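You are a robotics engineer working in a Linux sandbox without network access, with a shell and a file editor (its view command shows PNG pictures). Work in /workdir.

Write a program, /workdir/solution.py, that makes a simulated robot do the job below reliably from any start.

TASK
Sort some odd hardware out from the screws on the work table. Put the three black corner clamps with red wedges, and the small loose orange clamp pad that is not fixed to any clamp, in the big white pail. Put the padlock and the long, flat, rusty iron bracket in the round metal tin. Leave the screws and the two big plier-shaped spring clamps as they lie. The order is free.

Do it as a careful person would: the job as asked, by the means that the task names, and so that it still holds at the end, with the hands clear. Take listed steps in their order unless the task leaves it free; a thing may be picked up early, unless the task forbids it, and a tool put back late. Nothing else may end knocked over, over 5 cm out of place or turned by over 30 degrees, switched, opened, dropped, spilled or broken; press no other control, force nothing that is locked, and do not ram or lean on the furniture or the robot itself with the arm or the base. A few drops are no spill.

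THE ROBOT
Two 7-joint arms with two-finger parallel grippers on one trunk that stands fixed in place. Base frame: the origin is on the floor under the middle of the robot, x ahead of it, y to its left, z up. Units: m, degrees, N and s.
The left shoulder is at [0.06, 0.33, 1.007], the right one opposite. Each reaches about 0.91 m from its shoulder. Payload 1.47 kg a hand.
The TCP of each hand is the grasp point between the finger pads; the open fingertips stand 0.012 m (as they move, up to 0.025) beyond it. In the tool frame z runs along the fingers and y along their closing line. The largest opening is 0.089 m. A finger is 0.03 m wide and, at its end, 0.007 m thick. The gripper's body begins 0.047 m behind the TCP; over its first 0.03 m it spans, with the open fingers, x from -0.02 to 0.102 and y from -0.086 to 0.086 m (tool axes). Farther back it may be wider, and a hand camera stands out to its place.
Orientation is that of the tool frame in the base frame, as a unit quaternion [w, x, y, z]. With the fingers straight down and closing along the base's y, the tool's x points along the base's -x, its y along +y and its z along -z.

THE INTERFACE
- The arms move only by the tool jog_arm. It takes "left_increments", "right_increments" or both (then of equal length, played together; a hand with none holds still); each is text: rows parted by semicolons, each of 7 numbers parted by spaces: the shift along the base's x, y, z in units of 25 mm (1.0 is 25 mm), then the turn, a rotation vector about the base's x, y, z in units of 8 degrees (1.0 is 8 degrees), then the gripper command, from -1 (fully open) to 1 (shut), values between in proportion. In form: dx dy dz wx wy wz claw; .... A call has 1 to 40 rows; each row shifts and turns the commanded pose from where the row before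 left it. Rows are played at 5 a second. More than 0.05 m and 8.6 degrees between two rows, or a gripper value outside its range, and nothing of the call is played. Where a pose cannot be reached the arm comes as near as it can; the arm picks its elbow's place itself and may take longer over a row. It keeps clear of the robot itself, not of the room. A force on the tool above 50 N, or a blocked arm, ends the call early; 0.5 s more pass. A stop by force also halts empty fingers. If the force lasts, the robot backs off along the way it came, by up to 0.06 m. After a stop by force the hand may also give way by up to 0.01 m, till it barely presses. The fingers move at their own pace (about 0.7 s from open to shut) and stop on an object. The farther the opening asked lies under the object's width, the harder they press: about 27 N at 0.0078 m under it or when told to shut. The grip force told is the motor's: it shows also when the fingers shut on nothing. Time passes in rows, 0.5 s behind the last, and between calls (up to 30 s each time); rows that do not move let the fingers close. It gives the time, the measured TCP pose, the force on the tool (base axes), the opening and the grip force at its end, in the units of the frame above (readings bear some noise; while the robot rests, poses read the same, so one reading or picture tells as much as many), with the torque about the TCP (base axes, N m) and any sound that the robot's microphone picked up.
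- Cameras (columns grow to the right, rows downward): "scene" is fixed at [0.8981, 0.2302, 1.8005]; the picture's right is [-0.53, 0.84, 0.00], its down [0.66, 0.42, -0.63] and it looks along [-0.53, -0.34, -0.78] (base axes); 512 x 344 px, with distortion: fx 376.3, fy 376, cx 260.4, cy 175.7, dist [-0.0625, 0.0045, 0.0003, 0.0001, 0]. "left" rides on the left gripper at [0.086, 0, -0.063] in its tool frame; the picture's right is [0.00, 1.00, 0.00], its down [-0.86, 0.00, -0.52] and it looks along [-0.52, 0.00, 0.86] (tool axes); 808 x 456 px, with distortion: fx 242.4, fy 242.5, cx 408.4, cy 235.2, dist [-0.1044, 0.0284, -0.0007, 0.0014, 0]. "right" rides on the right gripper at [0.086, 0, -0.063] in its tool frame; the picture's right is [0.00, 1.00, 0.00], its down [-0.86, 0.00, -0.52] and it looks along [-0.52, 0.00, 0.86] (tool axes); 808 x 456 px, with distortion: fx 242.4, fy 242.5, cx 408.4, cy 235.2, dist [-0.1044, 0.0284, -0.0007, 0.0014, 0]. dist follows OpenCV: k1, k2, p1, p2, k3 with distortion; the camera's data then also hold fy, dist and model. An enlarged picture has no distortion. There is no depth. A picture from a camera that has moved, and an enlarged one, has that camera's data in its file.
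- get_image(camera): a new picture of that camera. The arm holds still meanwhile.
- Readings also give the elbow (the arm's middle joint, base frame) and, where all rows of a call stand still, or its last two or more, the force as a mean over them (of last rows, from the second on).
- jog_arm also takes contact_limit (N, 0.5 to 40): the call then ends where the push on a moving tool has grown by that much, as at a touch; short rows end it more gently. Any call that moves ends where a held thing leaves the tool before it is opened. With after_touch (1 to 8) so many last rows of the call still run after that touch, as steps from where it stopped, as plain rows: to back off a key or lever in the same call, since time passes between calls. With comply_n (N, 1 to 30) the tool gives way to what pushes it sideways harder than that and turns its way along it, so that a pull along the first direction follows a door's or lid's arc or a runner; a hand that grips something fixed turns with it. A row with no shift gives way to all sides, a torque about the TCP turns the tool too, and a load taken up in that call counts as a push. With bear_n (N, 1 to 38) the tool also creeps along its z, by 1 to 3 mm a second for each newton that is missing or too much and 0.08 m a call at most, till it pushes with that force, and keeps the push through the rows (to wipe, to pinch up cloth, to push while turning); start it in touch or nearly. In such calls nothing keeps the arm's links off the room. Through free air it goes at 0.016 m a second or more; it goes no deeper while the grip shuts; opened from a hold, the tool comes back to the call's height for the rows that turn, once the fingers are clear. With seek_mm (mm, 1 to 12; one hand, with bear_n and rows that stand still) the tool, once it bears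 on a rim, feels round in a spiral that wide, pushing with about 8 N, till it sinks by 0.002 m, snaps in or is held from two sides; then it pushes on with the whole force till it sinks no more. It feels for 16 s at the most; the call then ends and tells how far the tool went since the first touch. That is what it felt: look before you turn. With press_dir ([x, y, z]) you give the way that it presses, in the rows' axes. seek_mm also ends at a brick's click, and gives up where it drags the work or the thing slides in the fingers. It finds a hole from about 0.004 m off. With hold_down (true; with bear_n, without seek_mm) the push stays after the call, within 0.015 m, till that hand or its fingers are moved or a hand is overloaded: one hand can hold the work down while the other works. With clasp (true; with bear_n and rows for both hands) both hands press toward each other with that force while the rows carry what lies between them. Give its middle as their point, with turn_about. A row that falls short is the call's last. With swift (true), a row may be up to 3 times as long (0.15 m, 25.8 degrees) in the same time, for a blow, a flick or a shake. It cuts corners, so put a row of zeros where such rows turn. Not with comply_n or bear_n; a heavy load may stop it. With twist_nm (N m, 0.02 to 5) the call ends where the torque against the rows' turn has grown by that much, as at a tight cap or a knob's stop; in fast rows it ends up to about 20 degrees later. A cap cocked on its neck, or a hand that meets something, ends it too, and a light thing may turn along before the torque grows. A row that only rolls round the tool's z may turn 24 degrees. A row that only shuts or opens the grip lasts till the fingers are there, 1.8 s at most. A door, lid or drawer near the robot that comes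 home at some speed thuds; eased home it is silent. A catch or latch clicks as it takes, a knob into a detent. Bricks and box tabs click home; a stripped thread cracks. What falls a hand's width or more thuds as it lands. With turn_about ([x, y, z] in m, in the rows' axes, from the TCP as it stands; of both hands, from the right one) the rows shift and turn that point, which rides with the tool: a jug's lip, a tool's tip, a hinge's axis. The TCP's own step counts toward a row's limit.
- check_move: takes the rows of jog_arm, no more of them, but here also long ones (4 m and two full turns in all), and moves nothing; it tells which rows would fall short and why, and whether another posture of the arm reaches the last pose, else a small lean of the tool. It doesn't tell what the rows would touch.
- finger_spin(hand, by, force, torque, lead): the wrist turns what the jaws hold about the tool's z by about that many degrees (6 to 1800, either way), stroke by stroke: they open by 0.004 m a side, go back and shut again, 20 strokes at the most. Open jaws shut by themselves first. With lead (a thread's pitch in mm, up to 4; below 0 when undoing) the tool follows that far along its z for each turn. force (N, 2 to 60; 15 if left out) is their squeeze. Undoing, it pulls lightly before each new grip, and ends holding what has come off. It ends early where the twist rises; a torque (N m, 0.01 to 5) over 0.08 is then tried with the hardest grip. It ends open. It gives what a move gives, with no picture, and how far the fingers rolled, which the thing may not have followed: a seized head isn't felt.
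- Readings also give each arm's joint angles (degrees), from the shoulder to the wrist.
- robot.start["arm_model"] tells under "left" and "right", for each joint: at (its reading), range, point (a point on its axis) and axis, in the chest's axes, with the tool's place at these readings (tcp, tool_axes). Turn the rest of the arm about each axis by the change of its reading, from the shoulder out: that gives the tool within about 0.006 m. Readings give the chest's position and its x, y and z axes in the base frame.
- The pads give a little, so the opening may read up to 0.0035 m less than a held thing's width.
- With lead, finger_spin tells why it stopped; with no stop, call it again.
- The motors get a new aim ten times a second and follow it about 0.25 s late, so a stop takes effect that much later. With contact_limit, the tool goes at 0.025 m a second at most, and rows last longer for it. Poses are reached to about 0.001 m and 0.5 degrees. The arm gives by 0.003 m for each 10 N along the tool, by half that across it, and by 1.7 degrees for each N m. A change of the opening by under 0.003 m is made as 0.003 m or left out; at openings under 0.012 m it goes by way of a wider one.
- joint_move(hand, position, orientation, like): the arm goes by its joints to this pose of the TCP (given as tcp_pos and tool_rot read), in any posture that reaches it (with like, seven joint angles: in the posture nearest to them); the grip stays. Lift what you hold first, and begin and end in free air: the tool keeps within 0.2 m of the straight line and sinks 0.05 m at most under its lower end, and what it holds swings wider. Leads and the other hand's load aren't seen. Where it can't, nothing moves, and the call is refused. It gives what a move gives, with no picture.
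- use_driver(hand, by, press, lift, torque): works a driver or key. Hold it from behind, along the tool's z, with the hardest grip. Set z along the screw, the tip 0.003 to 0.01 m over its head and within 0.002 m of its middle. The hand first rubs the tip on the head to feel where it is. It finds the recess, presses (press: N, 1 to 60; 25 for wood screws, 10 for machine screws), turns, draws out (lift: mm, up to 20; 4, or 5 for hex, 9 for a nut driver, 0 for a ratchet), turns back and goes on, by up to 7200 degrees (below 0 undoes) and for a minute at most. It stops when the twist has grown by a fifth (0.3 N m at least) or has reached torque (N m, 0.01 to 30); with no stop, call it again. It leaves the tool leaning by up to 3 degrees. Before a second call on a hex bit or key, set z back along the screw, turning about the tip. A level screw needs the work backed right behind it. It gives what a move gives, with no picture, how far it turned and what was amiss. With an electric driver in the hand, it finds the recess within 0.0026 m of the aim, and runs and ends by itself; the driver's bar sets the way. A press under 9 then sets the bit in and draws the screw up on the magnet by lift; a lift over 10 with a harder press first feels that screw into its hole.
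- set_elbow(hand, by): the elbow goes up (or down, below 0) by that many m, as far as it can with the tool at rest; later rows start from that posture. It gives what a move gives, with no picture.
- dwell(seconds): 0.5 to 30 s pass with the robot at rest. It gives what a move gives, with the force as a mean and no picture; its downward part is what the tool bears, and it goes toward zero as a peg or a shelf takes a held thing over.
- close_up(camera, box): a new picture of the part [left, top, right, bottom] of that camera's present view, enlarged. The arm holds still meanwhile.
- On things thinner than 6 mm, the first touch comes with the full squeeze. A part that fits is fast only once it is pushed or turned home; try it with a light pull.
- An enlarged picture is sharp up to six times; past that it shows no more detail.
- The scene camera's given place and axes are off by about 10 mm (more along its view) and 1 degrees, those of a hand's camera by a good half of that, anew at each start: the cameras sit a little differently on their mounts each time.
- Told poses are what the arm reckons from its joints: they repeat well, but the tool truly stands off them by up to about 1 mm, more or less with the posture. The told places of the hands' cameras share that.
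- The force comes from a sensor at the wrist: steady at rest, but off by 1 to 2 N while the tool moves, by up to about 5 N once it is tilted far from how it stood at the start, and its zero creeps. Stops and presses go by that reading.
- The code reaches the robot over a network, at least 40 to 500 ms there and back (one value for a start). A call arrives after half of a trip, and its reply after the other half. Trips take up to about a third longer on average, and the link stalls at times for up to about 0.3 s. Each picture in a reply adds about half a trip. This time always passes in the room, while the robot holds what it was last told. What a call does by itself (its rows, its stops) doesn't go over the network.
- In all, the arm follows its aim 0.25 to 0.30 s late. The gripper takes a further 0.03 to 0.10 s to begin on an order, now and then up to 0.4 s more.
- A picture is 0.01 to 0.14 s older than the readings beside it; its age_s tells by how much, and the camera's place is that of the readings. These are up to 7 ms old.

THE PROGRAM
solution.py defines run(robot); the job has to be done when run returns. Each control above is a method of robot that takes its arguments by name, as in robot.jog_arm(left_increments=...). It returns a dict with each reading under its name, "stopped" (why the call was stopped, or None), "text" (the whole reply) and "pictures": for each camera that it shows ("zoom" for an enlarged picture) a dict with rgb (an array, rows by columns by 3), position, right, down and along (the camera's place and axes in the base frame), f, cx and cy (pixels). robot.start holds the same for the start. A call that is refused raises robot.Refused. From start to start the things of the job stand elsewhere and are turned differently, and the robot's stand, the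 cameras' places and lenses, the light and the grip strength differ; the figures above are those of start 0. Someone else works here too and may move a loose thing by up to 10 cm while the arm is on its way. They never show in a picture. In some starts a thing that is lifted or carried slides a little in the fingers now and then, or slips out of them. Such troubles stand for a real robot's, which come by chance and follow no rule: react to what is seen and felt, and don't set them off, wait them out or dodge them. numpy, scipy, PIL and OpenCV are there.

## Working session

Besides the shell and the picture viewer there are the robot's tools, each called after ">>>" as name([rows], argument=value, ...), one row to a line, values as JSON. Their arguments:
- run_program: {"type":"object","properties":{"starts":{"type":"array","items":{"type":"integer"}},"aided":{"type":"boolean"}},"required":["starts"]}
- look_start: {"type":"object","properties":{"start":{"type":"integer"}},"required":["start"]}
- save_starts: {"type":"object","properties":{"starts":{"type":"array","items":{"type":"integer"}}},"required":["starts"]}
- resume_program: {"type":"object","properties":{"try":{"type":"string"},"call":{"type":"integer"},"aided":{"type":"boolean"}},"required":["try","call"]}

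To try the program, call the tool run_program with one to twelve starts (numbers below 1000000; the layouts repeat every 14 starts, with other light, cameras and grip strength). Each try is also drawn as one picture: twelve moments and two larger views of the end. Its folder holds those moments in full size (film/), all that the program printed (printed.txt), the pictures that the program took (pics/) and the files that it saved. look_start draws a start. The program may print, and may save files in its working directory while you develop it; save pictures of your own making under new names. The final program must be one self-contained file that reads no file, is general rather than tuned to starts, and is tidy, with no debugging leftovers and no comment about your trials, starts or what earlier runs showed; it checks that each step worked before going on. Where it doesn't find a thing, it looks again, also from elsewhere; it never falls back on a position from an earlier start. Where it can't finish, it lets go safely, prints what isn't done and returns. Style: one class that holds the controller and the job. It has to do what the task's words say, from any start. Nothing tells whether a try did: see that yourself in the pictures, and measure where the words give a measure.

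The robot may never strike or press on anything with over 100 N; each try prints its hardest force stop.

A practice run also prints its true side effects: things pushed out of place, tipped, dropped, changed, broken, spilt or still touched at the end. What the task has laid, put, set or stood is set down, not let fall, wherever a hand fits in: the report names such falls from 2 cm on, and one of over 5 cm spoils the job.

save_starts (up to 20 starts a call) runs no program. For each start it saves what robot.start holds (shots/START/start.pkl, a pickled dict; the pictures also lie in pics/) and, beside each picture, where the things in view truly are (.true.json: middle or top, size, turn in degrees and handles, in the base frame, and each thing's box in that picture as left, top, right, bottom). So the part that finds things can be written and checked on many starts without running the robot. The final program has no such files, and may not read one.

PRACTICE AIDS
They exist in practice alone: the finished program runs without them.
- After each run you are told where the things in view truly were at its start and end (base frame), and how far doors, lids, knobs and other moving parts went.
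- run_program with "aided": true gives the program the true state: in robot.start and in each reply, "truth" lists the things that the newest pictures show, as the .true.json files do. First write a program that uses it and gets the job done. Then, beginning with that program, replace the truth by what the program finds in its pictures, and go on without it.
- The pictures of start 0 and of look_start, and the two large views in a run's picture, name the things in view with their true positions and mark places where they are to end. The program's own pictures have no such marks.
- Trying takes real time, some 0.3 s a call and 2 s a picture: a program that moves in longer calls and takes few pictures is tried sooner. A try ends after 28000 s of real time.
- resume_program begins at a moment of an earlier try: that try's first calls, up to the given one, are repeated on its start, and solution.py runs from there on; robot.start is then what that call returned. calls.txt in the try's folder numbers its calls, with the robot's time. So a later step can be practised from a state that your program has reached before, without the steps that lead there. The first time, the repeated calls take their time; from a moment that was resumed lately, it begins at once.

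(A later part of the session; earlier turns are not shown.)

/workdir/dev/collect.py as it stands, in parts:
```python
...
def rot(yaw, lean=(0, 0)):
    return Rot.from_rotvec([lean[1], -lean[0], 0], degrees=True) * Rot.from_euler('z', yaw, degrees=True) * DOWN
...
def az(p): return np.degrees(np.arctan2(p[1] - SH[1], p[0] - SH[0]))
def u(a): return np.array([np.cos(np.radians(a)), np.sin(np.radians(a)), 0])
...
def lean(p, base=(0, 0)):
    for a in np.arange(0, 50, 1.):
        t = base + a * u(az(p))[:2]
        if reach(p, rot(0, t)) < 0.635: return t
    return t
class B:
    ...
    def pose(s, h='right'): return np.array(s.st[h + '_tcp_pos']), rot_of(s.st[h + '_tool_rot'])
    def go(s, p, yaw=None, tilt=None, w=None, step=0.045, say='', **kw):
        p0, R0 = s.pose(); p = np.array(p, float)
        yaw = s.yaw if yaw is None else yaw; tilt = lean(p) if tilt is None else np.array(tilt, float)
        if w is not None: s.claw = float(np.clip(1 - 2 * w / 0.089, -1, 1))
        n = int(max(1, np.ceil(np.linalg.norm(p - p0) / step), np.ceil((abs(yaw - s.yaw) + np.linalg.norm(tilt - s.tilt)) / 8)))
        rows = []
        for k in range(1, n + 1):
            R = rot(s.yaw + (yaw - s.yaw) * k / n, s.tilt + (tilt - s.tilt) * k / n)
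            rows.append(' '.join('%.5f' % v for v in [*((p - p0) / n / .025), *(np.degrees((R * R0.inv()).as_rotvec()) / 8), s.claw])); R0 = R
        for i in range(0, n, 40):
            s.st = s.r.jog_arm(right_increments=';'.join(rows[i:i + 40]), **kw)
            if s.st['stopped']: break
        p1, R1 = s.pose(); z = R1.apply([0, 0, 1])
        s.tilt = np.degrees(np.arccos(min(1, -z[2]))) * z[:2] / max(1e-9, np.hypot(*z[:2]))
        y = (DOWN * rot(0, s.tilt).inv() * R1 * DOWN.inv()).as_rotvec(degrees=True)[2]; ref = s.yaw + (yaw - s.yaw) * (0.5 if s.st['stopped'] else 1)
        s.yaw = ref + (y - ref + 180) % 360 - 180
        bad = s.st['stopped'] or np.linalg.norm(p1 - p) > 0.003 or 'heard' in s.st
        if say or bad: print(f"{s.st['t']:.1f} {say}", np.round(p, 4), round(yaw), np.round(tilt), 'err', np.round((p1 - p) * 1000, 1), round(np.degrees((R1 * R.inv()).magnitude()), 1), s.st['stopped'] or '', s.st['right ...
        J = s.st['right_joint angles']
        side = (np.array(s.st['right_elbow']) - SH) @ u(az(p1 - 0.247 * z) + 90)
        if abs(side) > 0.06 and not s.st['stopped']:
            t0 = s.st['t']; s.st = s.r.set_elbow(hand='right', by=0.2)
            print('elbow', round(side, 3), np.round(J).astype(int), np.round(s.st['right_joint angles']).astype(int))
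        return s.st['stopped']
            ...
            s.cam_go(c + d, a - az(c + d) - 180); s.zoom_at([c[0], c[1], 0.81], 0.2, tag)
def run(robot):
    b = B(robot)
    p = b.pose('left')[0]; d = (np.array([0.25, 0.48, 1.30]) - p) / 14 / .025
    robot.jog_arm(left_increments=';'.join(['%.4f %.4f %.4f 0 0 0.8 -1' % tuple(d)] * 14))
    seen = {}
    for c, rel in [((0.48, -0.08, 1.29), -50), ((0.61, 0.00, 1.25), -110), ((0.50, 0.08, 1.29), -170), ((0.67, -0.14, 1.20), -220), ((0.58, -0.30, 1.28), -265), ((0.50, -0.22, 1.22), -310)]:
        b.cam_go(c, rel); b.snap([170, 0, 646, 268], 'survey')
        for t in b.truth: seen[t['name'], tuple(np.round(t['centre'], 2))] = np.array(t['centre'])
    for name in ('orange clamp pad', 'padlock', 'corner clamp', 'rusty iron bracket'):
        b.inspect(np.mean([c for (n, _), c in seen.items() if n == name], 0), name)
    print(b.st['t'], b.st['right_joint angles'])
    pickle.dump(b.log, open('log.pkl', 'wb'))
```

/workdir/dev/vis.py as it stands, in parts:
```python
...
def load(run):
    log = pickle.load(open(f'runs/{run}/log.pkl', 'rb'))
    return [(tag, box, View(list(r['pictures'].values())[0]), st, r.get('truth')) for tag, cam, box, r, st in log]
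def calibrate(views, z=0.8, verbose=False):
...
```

>>> run_program(starts=[2,3,4,5,8,9,10], aided=true)

```text
start 2: the program ran to its end; ended at 57 s after 41 calls; force stops 0; side effects: none; picture: runs/011_start2/film.png
truly, at the start (base frame, m): padlock middle [0.643, -0.304, 0.808], turned 54.0 degrees; sorting tin middle [0.417, -0.17, 0.829], turned -90.0 degrees; corner clamp middle [0.577, -0.195, 0.817], turned 178.0 degrees; white pail middle [0.432, 0.14, 0.9], turned -90.0 degrees; corner clamp middle [0.594, -0.138, 0.817], turned 108.0 degrees; corner clamp middle [0.644, -0.109, 0.817], turned -60.0 degrees; orange clamp pad middle [0.426, -0.305, 0.807], turned 143.0 degrees; rusty iron bracket middle [0.463, -0.029, 0.806], turned -168.0 degrees; tuck tab middle [0.418, 0.26, 0.884], turned to 70.0 degrees (shut 5.0, open 100.0); small carton lid middle [0.444, 0.271, 0.87], turned to 158.0 degrees (shut 0.0, open 200.0); side flap middle [0.507, 0.245, 0.872], turned to 112.0 degrees (shut 0.0, open 200.0)
truly, at the end (base frame, m): padlock middle [0.643, -0.304, 0.808], turned 54.0 degrees; sorting tin middle [0.417, -0.17, 0.829], turned -90.0 degrees; corner clamp middle [0.577, -0.195, 0.817], turned 178.0 degrees; white pail middle [0.432, 0.14, 0.9], turned -90.0 degrees; corner clamp middle [0.594, -0.138, 0.817], turned 108.0 degrees; corner clamp middle [0.644, -0.109, 0.817], turned -60.0 degrees; orange clamp pad middle [0.426, -0.305, 0.807], turned 143.0 degrees; rusty iron bracket middle [0.463, -0.029, 0.806], turned -168.0 degrees; spring clamp middle [0.494, -0.11, 0.81], turned 102.0 degrees; 3 x 12 mm zinc screw middle [0.4, 0.04, 0.802], turned -90.0 degrees; clamp handle middle [0.535,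 -0.102, 0.81], turned to -0.0 degrees (shut 0.0, open 46.0); 20 mm nail middle [0.45, 0.04, 0.801], turned -90.0 degrees; 2.5 x 12 mm zinc screw middle [0.558, -0.003, 0.802], turned -90.0 degrees; red clamp wedge middle [0.59, -0.128, 0.82], slid to -0.0 (shut 0.0, open 0.02); 50 mm yellow wall plug middle [0.577, -0.013, 0.804], turned -138.0 degrees; red clamp wedge middle [0.566, -0.195, 0.82], slid to -0.0 (shut 0.0, open 0.02)
truly, parts that move: tuck tab turns from 5 (shut) to 100 (open) degrees: 70 at the start, 68 to 70 on the way, 70 at the end; small carton lid turns from 0 (shut) to 200 (open) degrees: 158 at the start, 158 to 158 on the way, 158 at the end; side flap turns from 0 (shut) to 200 (open) degrees: 112 at the start, 112 to 112 on the way, 112 at the end; tuck tab turns from 5 (shut) to 100 (open) degrees: 68 at the start, 68 to 68 on the way, 68 at the end; tuck tab turns from 5 (shut) to 100 (open) degrees: 72 at the start, 72 to 72 on the way, 72 at the end; tuck tab turns from 5 (shut) to 100 (open) degrees: 30 at the start, 30 to 30 on the way, 30 at the end; wide carton lid turns from 0 (shut) to 200 (open) degrees: 163 at the start, 163 to 163 on the way, 163 at the end; red clamp wedge slides from 0 (shut) to 20 (open) mm: -0 at the start, -0 to -0 on the way, -0 at the end
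elbow 0.063 [ 56  29 -66  55  12 108  80] [ 23  19  -6  55 -14 108  94]
elbow -0.066 [ 45 -55  -9 141 -16  82  36] [ 45 -55  -9 140 -16  82  36]
elbow -0.232 [ 39 -68 -27 139 -30  90  16] [ -2 -56 -10 141  -5  79 -13]
elbow 0.07 [ 22 -30  22 126  10  68   4] [ 35 -28  13 126   4  67   9]
56.2 [31.4, -20.1, 4.5, 120.3, 2.1, 64.8, -1.6]

start 3: the program ran to its end; ended at 43 s after 40 calls; force stops 0; side effects: none; picture: runs/011_start3/film.png
truly, at the start (base frame, m): padlock middle [0.686, -0.288, 0.809], turned -128.0 degrees; sorting tin middle [0.467, -0.17, 0.829], turned -90.0 degrees; corner clamp middle [0.627, -0.195, 0.817], turned 178.0 degrees; white pail middle [0.482, 0.14, 0.9], turned -90.0 degrees; corner clamp middle [0.644, -0.138, 0.817], turned 108.0 degrees; corner clamp middle [0.694, -0.109, 0.817], turned -60.0 degrees; orange clamp pad middle [0.439, -0.073, 0.807], turned 48.0 degrees; rusty iron bracket middle [0.513, -0.029, 0.806], turned -168.0 degrees
truly, at the end (base frame, m): padlock middle [0.686, -0.288, 0.809], turned -128.0 degrees; sorting tin middle [0.467, -0.17, 0.829], turned -90.0 degrees; corner clamp middle [0.627, -0.195, 0.817], turned 178.0 degrees; white pail middle [0.482, 0.14, 0.9], turned -90.0 degrees; corner clamp middle [0.644, -0.138, 0.817], turned 108.0 degrees; corner clamp middle [0.694, -0.109, 0.817], turned -60.0 degrees; orange clamp pad middle [0.439, -0.073, 0.807], turned 48.0 degrees; rusty iron bracket middle [0.513, -0.029, 0.806], turned -168.0 degrees; spring clamp middle [0.544, -0.11, 0.81], turned 102.0 degrees; 3 x 12 mm zinc screw middle [0.45, 0.04, 0.802], turned -90.0 degrees; 20 mm nail middle [0.5, 0.04, 0.801], turned -90.0 degrees; clamp handle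 middle [0.585, -0.102, 0.81], turned to -0.0 degrees (shut 0.0, open 46.0); 2.5 x 12 mm zinc screw middle [0.608, -0.003, 0.802], turned -90.0 degrees; red clamp wedge middle [0.64, -0.128, 0.82], slid to -0.0 (shut 0.0, open 0.02); 50 mm yellow wall plug middle [0.627, -0.013, 0.804], turned -138.0 degrees; red clamp wedge middle [0.616, -0.195, 0.82], slid to -0.0 (shut 0.0, open 0.02)
truly, parts that move: tuck tab turns from 5 (shut) to 100 (open) degrees: 68 at the start, 68 to 68 on the way, 68 at the end; tuck tab turns from 5 (shut) to 100 (open) degrees: 72 at the start, 72 to 72 on the way, 72 at the end; green door curtain turns from -1 (shut) to 80 (open) degrees: 0.7 at the start, 0.7 to 0.7 on the way, 0.7 at the end; red clamp wedge slides from 0 (shut) to 20 (open) mm: -0 at the start, -0 to -0 on the way, -0 at the end; clamp handle turns from 0 (shut) to 46 (open) degrees: -0 at the start, -0 to -0 on the way, -0 at the end; tuck tab turns from 5 (shut) to 100 (open) degrees: 70 at the start, 70 to 70 on the way, 70 at the end; small carton lid turns from 0 (shut) to 200 (open) degrees: 158 at the start, 158 to 158 on the way, 158 at the end; side flap turns from 0 (shut) to 200 (open) degrees: 112 at the start, 112 to 112 on the way, 112 at the end
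elbow 0.066 [ 64  28 -61  64  12 109 124] [ 60  25 -52  64   8 108 127]
elbow -0.124 [ 92 -42 -27 131 -28  77  39] [ 71 -38 -14 132 -16  72  28]
elbow -0.149 [ 65 -45 -31 131 -23  75   8] [ 33 -37 -11 132  -4  70 -10]
43.3 [37.5, -12.3, -3.4, 113.2, -1.0, 64.0, 1.3]

start 4: the program ran to its end; ended at 59 s after 43 calls; force stops 0; side effects: none; picture: runs/011_start4/film.png
truly, at the start (base frame, m): padlock middle [0.678, -0.352, 0.809], turned 39.0 degrees; sorting tin middle [0.467, -0.22, 0.829], turned -90.0 degrees; corner clamp middle [0.627, -0.245, 0.817], turned 178.0 degrees; white pail middle [0.482, 0.09, 0.9], turned -90.0 degrees; corner clamp middle [0.644, -0.188, 0.817], turned 108.0 degrees; corner clamp middle [0.694, -0.159, 0.817], turned -60.0 degrees; orange clamp pad middle [0.445, -0.359, 0.807], turned -80.0 degrees; rusty iron bracket middle [0.466, -0.047, 0.806], turned 8.0 degrees; tuck tab middle [0.468, 0.21, 0.884], turned to 70.0 degrees (shut 5.0, open 100.0)
truly, at the end (base frame, m): padlock middle [0.678, -0.352, 0.809], turned 39.0 degrees; sorting tin middle [0.467, -0.22, 0.829], turned -90.0 degrees; corner clamp middle [0.627, -0.245, 0.817], turned 178.0 degrees; white pail middle [0.482, 0.09, 0.9], turned -90.0 degrees; corner clamp middle [0.644, -0.188, 0.817], turned 108.0 degrees; corner clamp middle [0.694, -0.159, 0.817], turned -60.0 degrees; orange clamp pad middle [0.445, -0.359, 0.807], turned -80.0 degrees; rusty iron bracket middle [0.466, -0.047, 0.806], turned 8.0 degrees; 3 x 12 mm zinc screw middle [0.45, -0.01, 0.802], turned -90.0 degrees; 20 mm nail middle [0.5, -0.01, 0.801], turned -90.0 degrees; spring clamp middle [0.544, -0.16, 0.81], turned 102.0 degrees;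 clamp handle middle [0.585, -0.151, 0.81], turned to -0.0 degrees (shut 0.0, open 46.0); bagged 30 mm crystal button middle [0.582, 0.029, 0.804], turned -90.0 degrees; small clear bag middle [0.583, 0.03, 0.802]; 50 mm yellow wall plug middle [0.627, -0.063, 0.804], turned -138.0 degrees; tuck tab middle [0.468, 0.21, 0.884], turned to 70.0 degrees (shut 5.0, open 100.0)
truly, parts that move: tuck tab turns from 5 (shut) to 100 (open) degrees: 70 at the start, 68 to 70 on the way, 70 at the end; green door curtain turns from -1 (shut) to 80 (open) degrees: 0.7 at the start, 0.7 to 0.7 on the way, 0.7 at the end; clamp handle turns from 0 (shut) to 46 (open) degrees: -0 at the start, -0 to -0 on the way, -0 at the end; red clamp wedge slides from 0 (shut) to 20 (open) mm: -0 at the start, -0 to -0 on the way, -0 at the end; side flap turns from 0 (shut) to 200 (open) degrees: 112 at the start, 112 to 112 on the way, 112 at the end; small carton lid turns from 0 (shut) to 200 (open) degrees: 158 at the start, 158 to 158 on the way, 158 at the end; side flap turns from 0 (shut) to 200 (open) degrees: 72 at the start, 72 to 72 on the way, 72 at the end; clamp handle turns from 0 (shut) to 46 (open) degrees: -0 at the start, -0 to -0 on the way, -0 at the end
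elbow 0.093 [108  25 -93  75  34  91 -31] [106  15 -80  76  21  87 -23]
elbow 0.114 [ 79  37 -83  76  31  83  26] [ 61  19 -46  77   4  78  41]
elbow 0.067 [ 64  29 -62  63  13 110 123] [ 59  25 -51  64   7 109 127]
elbow -0.213 [ 75 -63 -28 136 -38  95  58] [ 41 -52 -13 139 -19  81  37]
elbow -0.226 [ 33 -65 -30 137 -32  89  17] [ -8 -52 -11 139  -6  77 -11]
elbow 0.075 [ 21 -32  22 128  10  68   4] [ 34 -30  12 128   3  67  10]
58.5 [30.6, -21.8, 3.4, 121.6, 1.7, 65.2, -1.5]

start 5: the program ran to its end; ended at 56 s after 41 calls; force stops 0; side effects: none; picture: runs/011_start5/film.png
truly, at the start (base frame, m): padlock middle [0.636, -0.238, 0.809], turned -128.0 degrees; sorting tin middle [0.417, -0.12, 0.829], turned -90.0 degrees; corner clamp middle [0.577, -0.145, 0.817], turned 178.0 degrees; white pail middle [0.432, 0.19, 0.9], turned -90.0 degrees; corner clamp middle [0.594, -0.088, 0.817], turned 108.0 degrees; corner clamp middle [0.644, -0.059, 0.817], turned -60.0 degrees; orange clamp pad middle [0.408, -0.051, 0.807], turned -105.0 degrees; rusty iron bracket middle [0.484, 0.034, 0.806], turned -175.0 degrees; tuck tab middle [0.418, 0.31, 0.884], turned to 70.0 degrees (shut 5.0, open 100.0); small carton lid middle [0.444, 0.321, 0.87], turned to 158.0 degrees (shut 0.0, open 200.0); bagged 30 mm crystal button middle [0.532, 0.129, 0.804], turned -90.0 degrees; small clear bag middle [0.533, 0.129, 0.802]; side flap middle [0.384, 0.373, 0.865], turned to 72.0 degrees (shut 0.0, open 200.0); 30 mm crystal button middle [0.541, 0.176, 0.806], turned -96.0 degrees; spring clamp middle [0.494, -0.06, 0.81], turned 102.0 degrees; green plastic end cover middle [0.577, 0.08, 0.806], turned -125.0 degrees
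truly, at the end (base frame, m): padlock middle [0.636, -0.238, 0.809], turned -128.0 degrees; sorting tin middle [0.417, -0.12, 0.829], turned -90.0 degrees; corner clamp middle [0.577, -0.145, 0.817], turned 178.0 degrees; white pail middle [0.432, 0.19, 0.9], turned -90.0 degrees; corner clamp middle [0.594, -0.088, 0.817], turned 108.0 degrees; corner clamp middle [0.644, -0.059, 0.817], turned -60.0 degrees; orange clamp pad middle [0.408, -0.051, 0.807], turned -105.0 degrees; rusty iron bracket middle [0.484, 0.034, 0.806], turned -175.0 degrees; spring clamp middle [0.494, -0.06, 0.81], turned 102.0 degrees; clamp handle middle [0.535, -0.052, 0.81], turned to -0.0 degrees (shut 0.0, open 46.0); 20 mm nail middle [0.45, 0.09, 0.801], turned -90.0 degrees; 3 x 12 mm zinc screw middle [0.4, 0.09, 0.802], turned -90.0 degrees; 2.5 x 12 mm zinc screw middle [0.558, 0.047, 0.802], turned -90.0 degrees; red clamp wedge middle [0.591, -0.078, 0.82], slid to -0.0 (shut 0.0, open 0.02); 50 mm yellow wall plug middle [0.577, 0.037, 0.804], turned -138.0 degrees; shelf peg middle [0.594, 0.007, 0.805], turned -140.0 degrees
truly, parts that move: tuck tab turns from 5 (shut) to 100 (open) degrees: 70 at the start, 70 to 72 on the way, 70 at the end; small carton lid turns from 0 (shut) to 200 (open) degrees: 158 at the start, 158 to 158 on the way, 158 at the end; side flap turns from 0 (shut) to 200 (open) degrees: 72 at the start, 72 to 72 on the way, 72 at the end; tuck tab turns from 5 (shut) to 100 (open) degrees: 72 at the start, 72 to 72 on the way, 72 at the end; tuck tab turns from 5 (shut) to 100 (open) degrees: 68 at the start, 68 to 68 on the way, 68 at the end; tuck tab turns from 5 (shut) to 100 (open) degrees: 30 at the start, 30 to 30 on the way, 30 at the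 end; paint-stained carton lid turns from 0 (shut) to 200 (open) degrees: 150 at the start, 150 to 150 on the way, 150 at the end; red clamp wedge slides from 0 (shut) to 20 (open) mm: -0 at the start, -0 to -0 on the way, -0 at the end
elbow 0.114 [ 78  37 -82  76  31  83  26] [ 62  20 -47  77   5  77  40]
elbow 0.066 [ 63  28 -60  63  12 110 124] [ 59  25 -51  63   8 109 127]
elbow -0.119 [ 94 -44 -25 132 -26  78  39] [ 69 -39  -9 133 -12  72  26]
elbow -0.139 [ 63 -46 -28 133 -20  75   4] [ 46 -41 -17 134 -10  72  -6]
55.9 [52.1, -9.3, -10.5, 109.8, -2.3, 64.6, 1.8]

start 8: the program ran to its end; ended at 50 s after 40 calls; force stops 0; side effects: none; picture: runs/011_start8/film.png
truly, at the start (base frame, m): padlock middle [0.636, -0.338, 0.809], turned -128.0 degrees; sorting tin middle [0.417, -0.22, 0.829], turned -90.0 degrees; corner clamp middle [0.577, -0.245, 0.817], turned 178.0 degrees; white pail middle [0.432, 0.09, 0.9], turned -90.0 degrees; corner clamp middle [0.594, -0.188, 0.817], turned 108.0 degrees; corner clamp middle [0.644, -0.159, 0.817], turned -60.0 degrees; orange clamp pad middle [0.419, -0.15, 0.807], turned -74.0 degrees; rusty iron bracket middle [0.463, -0.079, 0.806], turned -168.0 degrees; tuck tab middle [0.418, 0.21, 0.884], turned to 70.0 degrees (shut 5.0, open 100.0); small carton lid middle [0.444, 0.221, 0.87], turned to 158.0 degrees (shut 0.0, open 200.0); side flap middle [0.507, 0.195, 0.872], turned to 112.0 degrees (shut 0.0, open 200.0); side flap middle [0.384, 0.273, 0.865], turned to 72.0 degrees (shut 0.0, open 200.0)
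truly, at the end (base frame, m): padlock middle [0.636, -0.338, 0.809], turned -128.0 degrees; sorting tin middle [0.417, -0.22, 0.829], turned -90.0 degrees; corner clamp middle [0.577, -0.245, 0.817], turned 178.0 degrees; white pail middle [0.432, 0.09, 0.9], turned -90.0 degrees; corner clamp middle [0.594, -0.188, 0.817], turned 108.0 degrees; corner clamp middle [0.644, -0.159, 0.817], turned -60.0 degrees; orange clamp pad middle [0.419, -0.15, 0.807], turned -74.0 degrees; rusty iron bracket middle [0.463, -0.079, 0.806], turned -168.0 degrees; spring clamp middle [0.494, -0.16, 0.81], turned 102.0 degrees; 3 x 12 mm zinc screw middle [0.4, -0.01, 0.802], turned -90.0 degrees; 20 mm nail middle [0.45, -0.01, 0.801], turned -90.0 degrees; clamp handle middle [0.535, -0.151, 0.81], turned to -0.0 degrees (shut 0.0, open 46.0); 2.5 x 12 mm zinc screw middle [0.558, -0.053, 0.802], turned -90.0 degrees; red clamp wedge middle [0.591, -0.178, 0.82], slid to -0.0 (shut 0.0, open 0.02); 50 mm yellow wall plug middle [0.577, -0.063, 0.804], turned -138.0 degrees; red clamp wedge middle [0.566, -0.245, 0.82], slid to -0.0 (shut 0.0, open 0.02)
truly, parts that move: tuck tab turns from 5 (shut) to 100 (open) degrees: 70 at the start, 68 to 70 on the way, 70 at the end; small carton lid turns from 0 (shut) to 200 (open) degrees: 158 at the start, 158 to 158 on the way, 158 at the end; side flap turns from 0 (shut) to 200 (open) degrees: 112 at the start, 112 to 112 on the way, 112 at the end; side flap turns from 0 (shut) to 200 (open) degrees: 72 at the start, 72 to 72 on the way, 72 at the end; tuck tab turns from 5 (shut) to 100 (open) degrees: 68 at the start, 68 to 68 on the way, 68 at the end; green door curtain turns from -1 (shut) to 80 (open) degrees: 0.7 at the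 start, 0.7 to 0.7 on the way, 0.7 at the end; tuck tab turns from 5 (shut) to 100 (open) degrees: 30 at the start, 30 to 30 on the way, 30 at the end; tuck tab turns from 5 (shut) to 100 (open) degrees: 72 at the start, 72 to 72 on the way, 72 at the end
elbow 0.064 [ 57  29 -66  55  13 108  80] [ 35  20 -24  56  -7 107  91]
elbow -0.075 [ 68 -49 -12 137 -18  78  34] [ 55 -47  -5 138 -10  76  26]
elbow -0.162 [ 48 -55 -25 137 -21  80   5] [ 21 -48 -10 138  -4  75 -12]
50.3 [28.4, -26.1, 2.8, 125.3, 1.5, 65.6, -1.2]

start 9: the program ran to its end; ended at 56 s after 42 calls; force stops 0; side effects: none; picture: runs/011_start9/film.png
truly, at the start (base frame, m): padlock middle [0.686, -0.296, 0.808], turned 64.0 degrees; sorting tin middle [0.467, -0.17, 0.829], turned -90.0 degrees; corner clamp middle [0.627, -0.195, 0.817], turned 178.0 degrees; white pail middle [0.482, 0.14, 0.9], turned -90.0 degrees; corner clamp middle [0.644, -0.138, 0.817], turned 108.0 degrees; corner clamp middle [0.694, -0.109, 0.817], turned -60.0 degrees; orange clamp pad middle [0.449, -0.322, 0.807], turned 101.0 degrees; rusty iron bracket middle [0.461, -0.064, 0.806], turned 26.0 degrees; tuck tab middle [0.468, 0.26, 0.884], turned to 70.0 degrees (shut 5.0, open 100.0); small carton lid middle [0.494, 0.271, 0.87], turned to 158.0 degrees (shut 0.0, open 200.0); bagged 30 mm crystal button middle [0.582, 0.079, 0.804], turned -90.0 degrees; small clear bag middle [0.583, 0.08, 0.802]
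truly, at the end (base frame, m): padlock middle [0.686, -0.296, 0.808], turned 64.0 degrees; sorting tin middle [0.467, -0.17, 0.829], turned -90.0 degrees; corner clamp middle [0.627, -0.195, 0.817], turned 178.0 degrees; white pail middle [0.482, 0.14, 0.9], turned -90.0 degrees; corner clamp middle [0.644, -0.138, 0.817], turned 108.0 degrees; corner clamp middle [0.694, -0.109, 0.817], turned -60.0 degrees; orange clamp pad middle [0.449, -0.322, 0.807], turned 101.0 degrees; rusty iron bracket middle [0.461, -0.064, 0.806], turned 26.0 degrees; spring clamp middle [0.544, -0.11, 0.81], turned 102.0 degrees; 3 x 12 mm zinc screw middle [0.45, 0.04, 0.802], turned -90.0 degrees; clamp handle middle [0.585, -0.101, 0.81], turned to -0.0 degrees (shut 0.0, open 46.0); 20 mm nail middle [0.5, 0.04, 0.801], turned -90.0 degrees; spring clamp middle [0.57, -0.239, 0.811], turned -41.0 degrees; clamp handle middle [0.542, -0.27, 0.81], turned to -0.0 degrees (shut 0.0, open 46.0); red clamp wedge middle [0.616, -0.195, 0.82], slid to -0.0 (shut 0.0, open 0.02); red clamp wedge middle [0.641, -0.128, 0.82], slid to -0.0 (shut 0.0, open 0.02)
truly, parts that move: tuck tab turns from 5 (shut) to 100 (open) degrees: 70 at the start, 68 to 70 on the way, 70 at the end; small carton lid turns from 0 (shut) to 200 (open) degrees: 158 at the start, 158 to 158 on the way, 158 at the end; tuck tab turns from 5 (shut) to 100 (open) degrees: 68 at the start, 68 to 68 on the way, 68 at the end; tuck tab turns from 5 (shut) to 100 (open) degrees: 72 at the start, 72 to 72 on the way, 72 at the end; green door curtain turns from -1 (shut) to 80 (open) degrees: 0.7 at the start, 0.7 to 0.7 on the way, 0.7 at the end; red clamp wedge slides from 0 (shut) to 20 (open) mm: -0 at the start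, -0 to -0 on the way, -0 at the end; clamp handle turns from 0 (shut) to 46 (open) degrees: -0 at the start, -0 to -0 on the way, -0 at the end; side flap turns from 0 (shut) to 200 (open) degrees: 112 at the start, 112 to 112 on the way, 112 at the end
elbow 0.062 [ 57  28 -65  56  11 107  81] [ 53  25 -55  56   5 106  84]
elbow 0.062 [ 63  27 -58  64  11 109 125] [ 57  23 -47  64   5 108 128]
elbow -0.19 [ 74 -59 -26 136 -35  91  54] [ 43 -51 -11 138 -18  80  35]
elbow -0.217 [ 36 -63 -29 137 -30  87  14] [  2 -52 -13 139  -8  77  -9]
elbow 0.066 [ 25 -34  18 129   8  68   6] [ 25 -34  18 129   8  68   6]
55.7 [22.5, -24.9, 8.9, 124.0, 4.8, 65.7, -3.6]

start 10: the program ran to its end; ended at 51 s after 42 calls; force stops 0; side effects: none; picture: runs/011_start10/film.png
truly, at the start (base frame, m): padlock middle [0.74, -0.373, 0.808], turned 131.0 degrees; sorting tin middle [0.517, -0.22, 0.829], turned -90.0 degrees; corner clamp middle [0.677, -0.245, 0.817], turned 178.0 degrees; white pail middle [0.532, 0.09, 0.9], turned -90.0 degrees; corner clamp middle [0.694, -0.188, 0.817], turned 108.0 degrees; corner clamp middle [0.744, -0.159, 0.817], turned -60.0 degrees; orange clamp pad middle [0.491, -0.355, 0.807], turned -53.0 degrees; rusty iron bracket middle [0.563, -0.079, 0.806], turned -168.0 degrees; tuck tab middle [0.518, 0.21, 0.884], turned to 70.0 degrees (shut 5.0, open 100.0); small carton lid middle [0.544, 0.221, 0.87], turned to 158.0 degrees (shut 0.0, open 200.0)
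truly, at the end (base frame, m): padlock middle [0.74, -0.373, 0.808], turned 131.0 degrees; sorting tin middle [0.517, -0.22, 0.829], turned -90.0 degrees; corner clamp middle [0.677, -0.245, 0.817], turned 178.0 degrees; white pail middle [0.532, 0.09, 0.9], turned -90.0 degrees; corner clamp middle [0.694, -0.188, 0.817], turned 108.0 degrees; corner clamp middle [0.744, -0.159, 0.817], turned -60.0 degrees; orange clamp pad middle [0.491, -0.355, 0.807], turned -53.0 degrees; rusty iron bracket middle [0.563, -0.079, 0.806], turned -168.0 degrees; spring clamp middle [0.594, -0.16, 0.81], turned 102.0 degrees; 3 x 12 mm zinc screw middle [0.5, -0.01, 0.802], turned -90.0 degrees; 20 mm nail middle [0.55, -0.01, 0.801], turned -90.0 degrees; clamp handle middle [0.635, -0.151, 0.81], turned to -0.0 degrees (shut 0.0, open 46.0); 2.5 x 12 mm zinc screw middle [0.658, -0.053, 0.802], turned -90.0 degrees; red clamp wedge middle [0.691, -0.178, 0.82], slid to -0.0 (shut 0.0, open 0.02); 50 mm yellow wall plug middle [0.677, -0.063, 0.804], turned -138.0 degrees; bagged 30 mm crystal button middle [0.632, 0.029, 0.804], turned -90.0 degrees
truly, parts that move: tuck tab turns from 5 (shut) to 100 (open) degrees: 70 at the start, 70 to 70 on the way, 70 at the end; small carton lid turns from 0 (shut) to 200 (open) degrees: 158 at the start, 158 to 158 on the way, 158 at the end; green door curtain turns from -1 (shut) to 80 (open) degrees: 0.7 at the start, 0.7 to 0.7 on the way, 0.7 at the end; clamp handle turns from 0 (shut) to 46 (open) degrees: -0 at the start, -0 to -0 on the way, -0 at the end; red clamp wedge slides from 0 (shut) to 20 (open) mm: -0 at the start, -0 to -0 on the way, -0 at the end; side flap turns from 0 (shut) to 200 (open) degrees: 112 at the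 start, 112 to 112 on the way, 112 at the end; side flap turns from 0 (shut) to 200 (open) degrees: 72 at the start, 72 to 72 on the way, 72 at the end; clamp handle turns from 0 (shut) to 46 (open) degrees: -0 at the start, -0 to -0 on the way, -0 at the end
elbow 0.094 [109  25 -94  76  34  91 -30] [107  14 -80  77  20  87 -23]
elbow 0.113 [ 78  37 -82  75  31  84  26] [ 64  21 -50  77   7  78  39]
elbow 0.072 [ 66  29 -64  64  14 109 123] [ 66  29 -64  64  14 109 122]
elbow -0.235 [ 86 -62 -36 131 -46  96  60] [ 31 -42 -10 135 -14  74  29]
elbow -0.159 [ 24 -50 -28 134 -24  77   8] [ -2 -43 -13 135  -7  72  -8]
50.9 [17.5, -9.2, 8.2, 110.0, 1.6, 63.8, -1.1]
```

```bash
cd /workdir && python3 - <<'E'
s=open('dev/collect.py').read()
head=s[:s.index('def run(robot):')].replace("abs(side) > 0.06","abs(side) > 0.6")
open('solution.py','w').write(head+'''def run(robot):
    b = B(robot)
    p = b.pose('left')[0]; d = (np.array([0.25, 0.48, 1.30]) - p) / 14 / .025
    robot.jog_arm(left_increments=';'.join(['%.4f %.4f %.4f 0 0 0.8 -1' % tuple(d)] * 14))
    def jm(c, rel):
        c = np.array(c, float); yaw = az(c) + rel; base = -15 * u(yaw)[:2]; p = c - rot(yaw, base).apply(CAM)
        t = lean(p, base); p = c - rot(yaw, t).apply(CAM); R = rot(yaw, t); q = R.as_quat(); a = az(p - 0.247 * R.apply([0, 0, 1]))
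        t0 = b.st['t']
        try:
            b.st = robot.joint_move(hand='right', position=[float(v) for v in p], orientation=[float(v) for v in (q[3], *q[:3])], like=[float(a), 0, 0, 80, 0, 80, float(-180 + a - yaw)])
        except robot.Refused as e:
            print('refused', e); return
        b.yaw, b.tilt = yaw, t
        print(round(b.st['t'] - t0, 1), np.round((b.pose()[0] - p) * 1000, 1), round(np.degrees((b.pose()[1] * R.inv()).magnitude()), 1), np.round(b.st['right_joint angles']).astype(int), round(a), round(-180 + a - yaw), b.st['stopped'])
    for c, rel in [((0.48, -0.08, 1.29), -50), ((0.61, 0.00, 1.25), -110), ((0.50, 0.08, 1.29), -170), ((0.67, -0.14, 1.20), -220), ((0.58, -0.30, 1.28), -265), ((0.50, -0.22, 1.22), -310), ((0.40, -0.24, 1.18), -195), ((0.40, -0.42, 1.18), -165), ((0.45, -0.33, 1.18), -180)]:
        jm(c, rel)
    print(b.st['text'][-300:])
    b.go([0.45, -0.33, 1.09], -300, say='yaw')
    b.go([0.45, -0.33, 0.92], -300, say='down')
    b.go([0.55, -0.10, 0.94], -300, say='over')
    b.go([0.55, -0.08, 1.07], -300, say='up')
    b.go([0.48, 0.14, 1.08], -300, say='pail')
    jm((0.6, -0.1, 1.2), -180)
    for n in (5, -10, 5):
        z = b.pose()[1].apply([0, 0, 1]) * 2.9 * np.sign(n); t0 = b.st['t']
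        b.st = robot.jog_arm(right_increments=';'.join(['0 0 0 %.4f %.4f %.4f -1' % tuple(z)] * abs(n)))
        print('roll', round(b.st['t'] - t0, 1), np.round(b.st['right_joint angles']).astype(int), b.st['stopped'])
''')
E
```

```text
(no output)
```

>>> run_program(starts=[0], aided=true)

```text
start 0: the program ran to its end; ended at 49 s after 19 calls; force stops 0; side effects: none; picture: runs/012_start0/film.png
truly, at the start (base frame, m): padlock middle [0.694, -0.325, 0.809], turned -35.0 degrees; sorting tin middle [0.467, -0.17, 0.829], turned -90.0 degrees; corner clamp middle [0.627, -0.195, 0.817], turned 178.0 degrees; white pail middle [0.482, 0.14, 0.9], turned -90.0 degrees; corner clamp middle [0.644, -0.138, 0.817], turned 108.0 degrees; corner clamp middle [0.694, -0.109, 0.817], turned -60.0 degrees; orange clamp pad middle [0.45, -0.335, 0.807], turned -92.0 degrees; rusty iron bracket middle [0.513, -0.029, 0.806], turned -168.0 degrees
truly, at the end (base frame, m): padlock middle [0.694, -0.325, 0.809], turned -35.0 degrees; sorting tin middle [0.467, -0.17, 0.829], turned -90.0 degrees; corner clamp middle [0.627, -0.195, 0.817], turned 178.0 degrees; white pail middle [0.482, 0.14, 0.9], turned -90.0 degrees; corner clamp middle [0.644, -0.138, 0.817], turned 108.0 degrees; corner clamp middle [0.694, -0.109, 0.817], turned -60.0 degrees; orange clamp pad middle [0.45, -0.335, 0.807], turned -92.0 degrees; rusty iron bracket middle [0.513, -0.029, 0.806], turned -168.0 degrees; spring clamp middle [0.544, -0.11, 0.81], turned 102.0 degrees; clamp handle middle [0.585, -0.102, 0.81], turned to -0.0 degrees (shut 0.0, open 46.0); red clamp wedge middle [0.64, -0.128, 0.82], slid to -0.0 (shut 0.0, open 0.02); red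 clamp wedge middle [0.616, -0.195, 0.82], slid to -0.0 (shut 0.0, open 0.02); spring clamp middle [0.57, -0.239, 0.811], turned -41.0 degrees; glass bottle middle [0.778, -0.2, 0.927], turned -90.0 degrees; red clamp wedge middle [0.699, -0.118, 0.82], slid to -0.0 (shut 0.0, open 0.02); clamp handle middle [0.542, -0.271, 0.81], turned to -0.0 degrees (shut 0.0, open 46.0)
truly, parts that move: tuck tab turns from 5 (shut) to 100 (open) degrees: 68 at the start, 68 to 68 on the way, 68 at the end; tuck tab turns from 5 (shut) to 100 (open) degrees: 72 at the start, 72 to 72 on the way, 72 at the end; green door curtain turns from -1 (shut) to 80 (open) degrees: 0.7 at the start, 0.7 to 0.7 on the way, 0.7 at the end; red clamp wedge slides from 0 (shut) to 20 (open) mm: -0 at the start, -0 to -0 on the way, -0 at the end; clamp handle turns from 0 (shut) to 46 (open) degrees: -0 at the start, -0 to -0 on the way, -0 at the end; tuck tab turns from 5 (shut) to 100 (open) degrees: 70 at the start, 70 to 70 on the way, 70 at the end; side flap turns from 0 (shut) to 200 (open) degrees: 112 at the start, 112 to 112 on the way, 112 at the end; small carton lid turns from 0 (shut) to 200 (open) degrees: 158 at the start, 158 to 158 on the way, 158 at the end
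refused it found no way there; nothing moved
6.8 [-0.5  0.3  0.5] 0.1 [ 12  33  16  42   6  95 -76] 19 -82 None
3.0 [ 0.3 -0.3 -0.3] 0.2 [ 35   4   5  77   3  84 -12] 40 -13 None
2.3 [ 0.7 -0.2 -0.3] 0.2 [ 27  15  -1  77 -11  78  50] 26 49 None
1.8 [ 0.2 -0.9 -0.8] 0.3 [ 32  19 -21  56  -9 107  92] 18 99 None
1.8 [-0.  -0.6 -0.7] 0.2 [ 44  20 -27  64  -2 108 133] 25 141 None
2.5 [-0.1  0.3  0.2] 0.2 [ 67 -57 -23 137 -31  87  51] 23 24 None
3.6 [ 0.4 -0.6 -0.5] 0.2 [-67 -56  24 137  31  87 -50] -23 -24 None
3.4 [ 0.9  0.1 -0.6] 0.3 [ 52 -53 -30 134 -32  82  30] 0 0 None
0]
right_torque: [-0.08, 0.01, -0.02]
right_width: 0.0887
right_gripper_force: 0.1
right_joint angles: [51.8, -53.4, -30.4, 133.9, -31.6, 82.1, 30.2]
right_elbow: [-0.0482, -0.5099, 1.218]
chest position: [0.0001, 0.0001, 1.0071]
chest axes: [[1.0, 0.0001, 0.0], [-0.0001, 1.0, 0.0], [0.0, 0.0, 1.0]]
29.5 yaw [ 0.45 -0.33  1.09] -300 [0. 0.] err [-0.1 -0.1 -0.1] 0.2  [-0.1, -0.4, 0.5] 0.0887 [ 30 -19 -25 114  -8  84 128] 
31.1 down [ 0.45 -0.33  0.92] -300 [0. 0.] err [-0.1 -0.2 -0.5] 0.4  [-0.4, -0.6, 0.5] 0.0887 [ 30 -13 -29 137  -8  55 127] 
33.9 over [ 0.55 -0.1   0.94] -300 [0. 0.] err [-0.1 -0.6  1.1] 0.4  [0.1, -0.1, 0.1] 0.0887 [ 39  15 -16 103   4  62 142] 
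36.0 up [ 0.55 -0.08  1.07] -300 [0. 0.] err [ 0.   0.4 -1.1] 0.4  [-0.1, 0.0, -0.2] 0.0887 [ 40  15 -15  82   4  83 144] 
38.3 pail [0.48 0.14 1.08] -300 [1. 1.] err [-0.2  0.2 -0.5] 0.4  [-0.1, -0.1, 0.0] 0.0887 [ 52  36  -8  49   5  94 166] 
4.2 [ 0.5 -0.2 -0.2] 0.3 [ 29  -4  -6 101   0  67   0] 23 0 None
roll 1.8 [ 24  -4  -1 102   0  67 116] None
roll 2.7 [  29   -4   -6  102    0   67 -116] None
roll 1.9 [ 24  -4  -1 102   0  67   0] None
```

```bash
cd /workdir && cat > dev/t5.py <<'E'
import sys; sys.path.insert(0,'dev')
from vis import *
runs=['010_start1']+['011_start%d'%s for s in (2,3,4,5,8,9,10)]
ims=[]
for r in runs:
    L=load(r); V=[v for tag,box,v,st,tr in L if tag=='survey']
    t=time.time(); m,X=calibrate(V,verbose=True)
    ims.append(V[3].rgb)
cv2.imwrite('pics/sv.png',np.vstack([np.hstack(ims[i:i+2]) for i in (0,2,4,6)])[...,::-1])
E
python3 dev/t5.py
```

```text
1370 1025 0.34832753047838316 [-0.6   0.06  1.42] [-0.14  0.13 -0.1 ] [  0   0   0   0   0   0   0   0   1   2   0  12  26  43 138 164 105  78
  46  32  37  29  12  12  19  19  12  10   5  12  11  12  16  17  15  37
  24  11   5   5   6   4   1   5  10   7   8   6   5   1   1   1   0   0] 0.8
1421 1040 0.3492186997885759 [-0.97  1.46 -1.96] [-0.02 -0.49 -0.16] [  1   1   0   1   1   0   0   6   1   4  15  42  96 158 155  96  76  56
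  39  34  21  17  11  13  11   8   6   9   9  15   8  12  10  19  20   6
   9   3   6   2   2   2   4   5   9   6   8   3   0   0   0   0   1   0] 0.798
1422 909 0.4726984364374761 [-2.23  2.91 -5.93] [0.86 0.19 0.31] [  0   0   0   1   0   1   0   0   0   2   0   5   4  20  39  53 115 126
  96  54  39  38  28  25  11  13  20   9  16  10  10   7  11  13   8   8
  15  14  22   4   6   7   2   3   4   6   6  12  10   6   4   0   1   0] 0.802
1420 997 0.3833025908220855 [  4.86  -1.07 -11.32] [0.34 0.17 0.16] [  0   0   1   1   0   1   1   1   2   3   3   4   9  26  64 127 156 116
  76  38  31  35  15  14  12  18  16   5   8  21  15   9   8  11  13  29
  23  16  15   8   5   5   3   4   1   4   5   2   3   2   0   1   0   0] 0.801
1541 1142 0.3368564965425008 [6.25 3.33 5.6 ] [ 0.28 -0.1  -0.17] [  0   1   0   0   0   0   1   2   3   3  22  48 175 188 161  83  58  47
  49  27  21  21  15  19  15  14  16   9   6  19   8   4  14  20  15   6
   2   3   8   3   1   2   4   2   9   7   2   0   0   1   0   0   1   0] 0.798
1254 928 0.3512934661925738 [-3.22 -0.51  0.11] [0.33 0.35 0.72] [  0   0   0   0   0   0   1   1   3   5   4  11  34  49 112 142 135  72
  43  39  27  14  19  15  13  11  14  11   5   8   5   7  10  16  12  20
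  11   6   9  11  10   5   4   3   4   1   1   2   1   0   0   0   0   0] 0.8
1433 1052 0.3504460989089917 [-0.48  2.45  0.28] [-0.56 -0.05  0.72] [  0   0   0   0   0   0   0   2   0   2   0   7  43 126 131 126 101  51
  40  30  26  22  15   9  18  23  12  11   9   6  20  18  10  22  38  20
  12   7   6  10   8   6   8  12   5   9  14   7   1   1   3   0   0   1] 0.799
1174 796 0.4452380099038486 [-2.64  0.56  3.81] [-0.11  0.21  0.4 ] [ 1  0  0  0  0  0  0  3  2  2 13 25 73 93 54 60 38 36 29 25 17 13 19 20
 20 14 12 16 15 13 21 12 12 22 15 16 12 13  6  6  3  3  3  9  8  7  3  3
  1  2  0  0  1  1] 0.798
```

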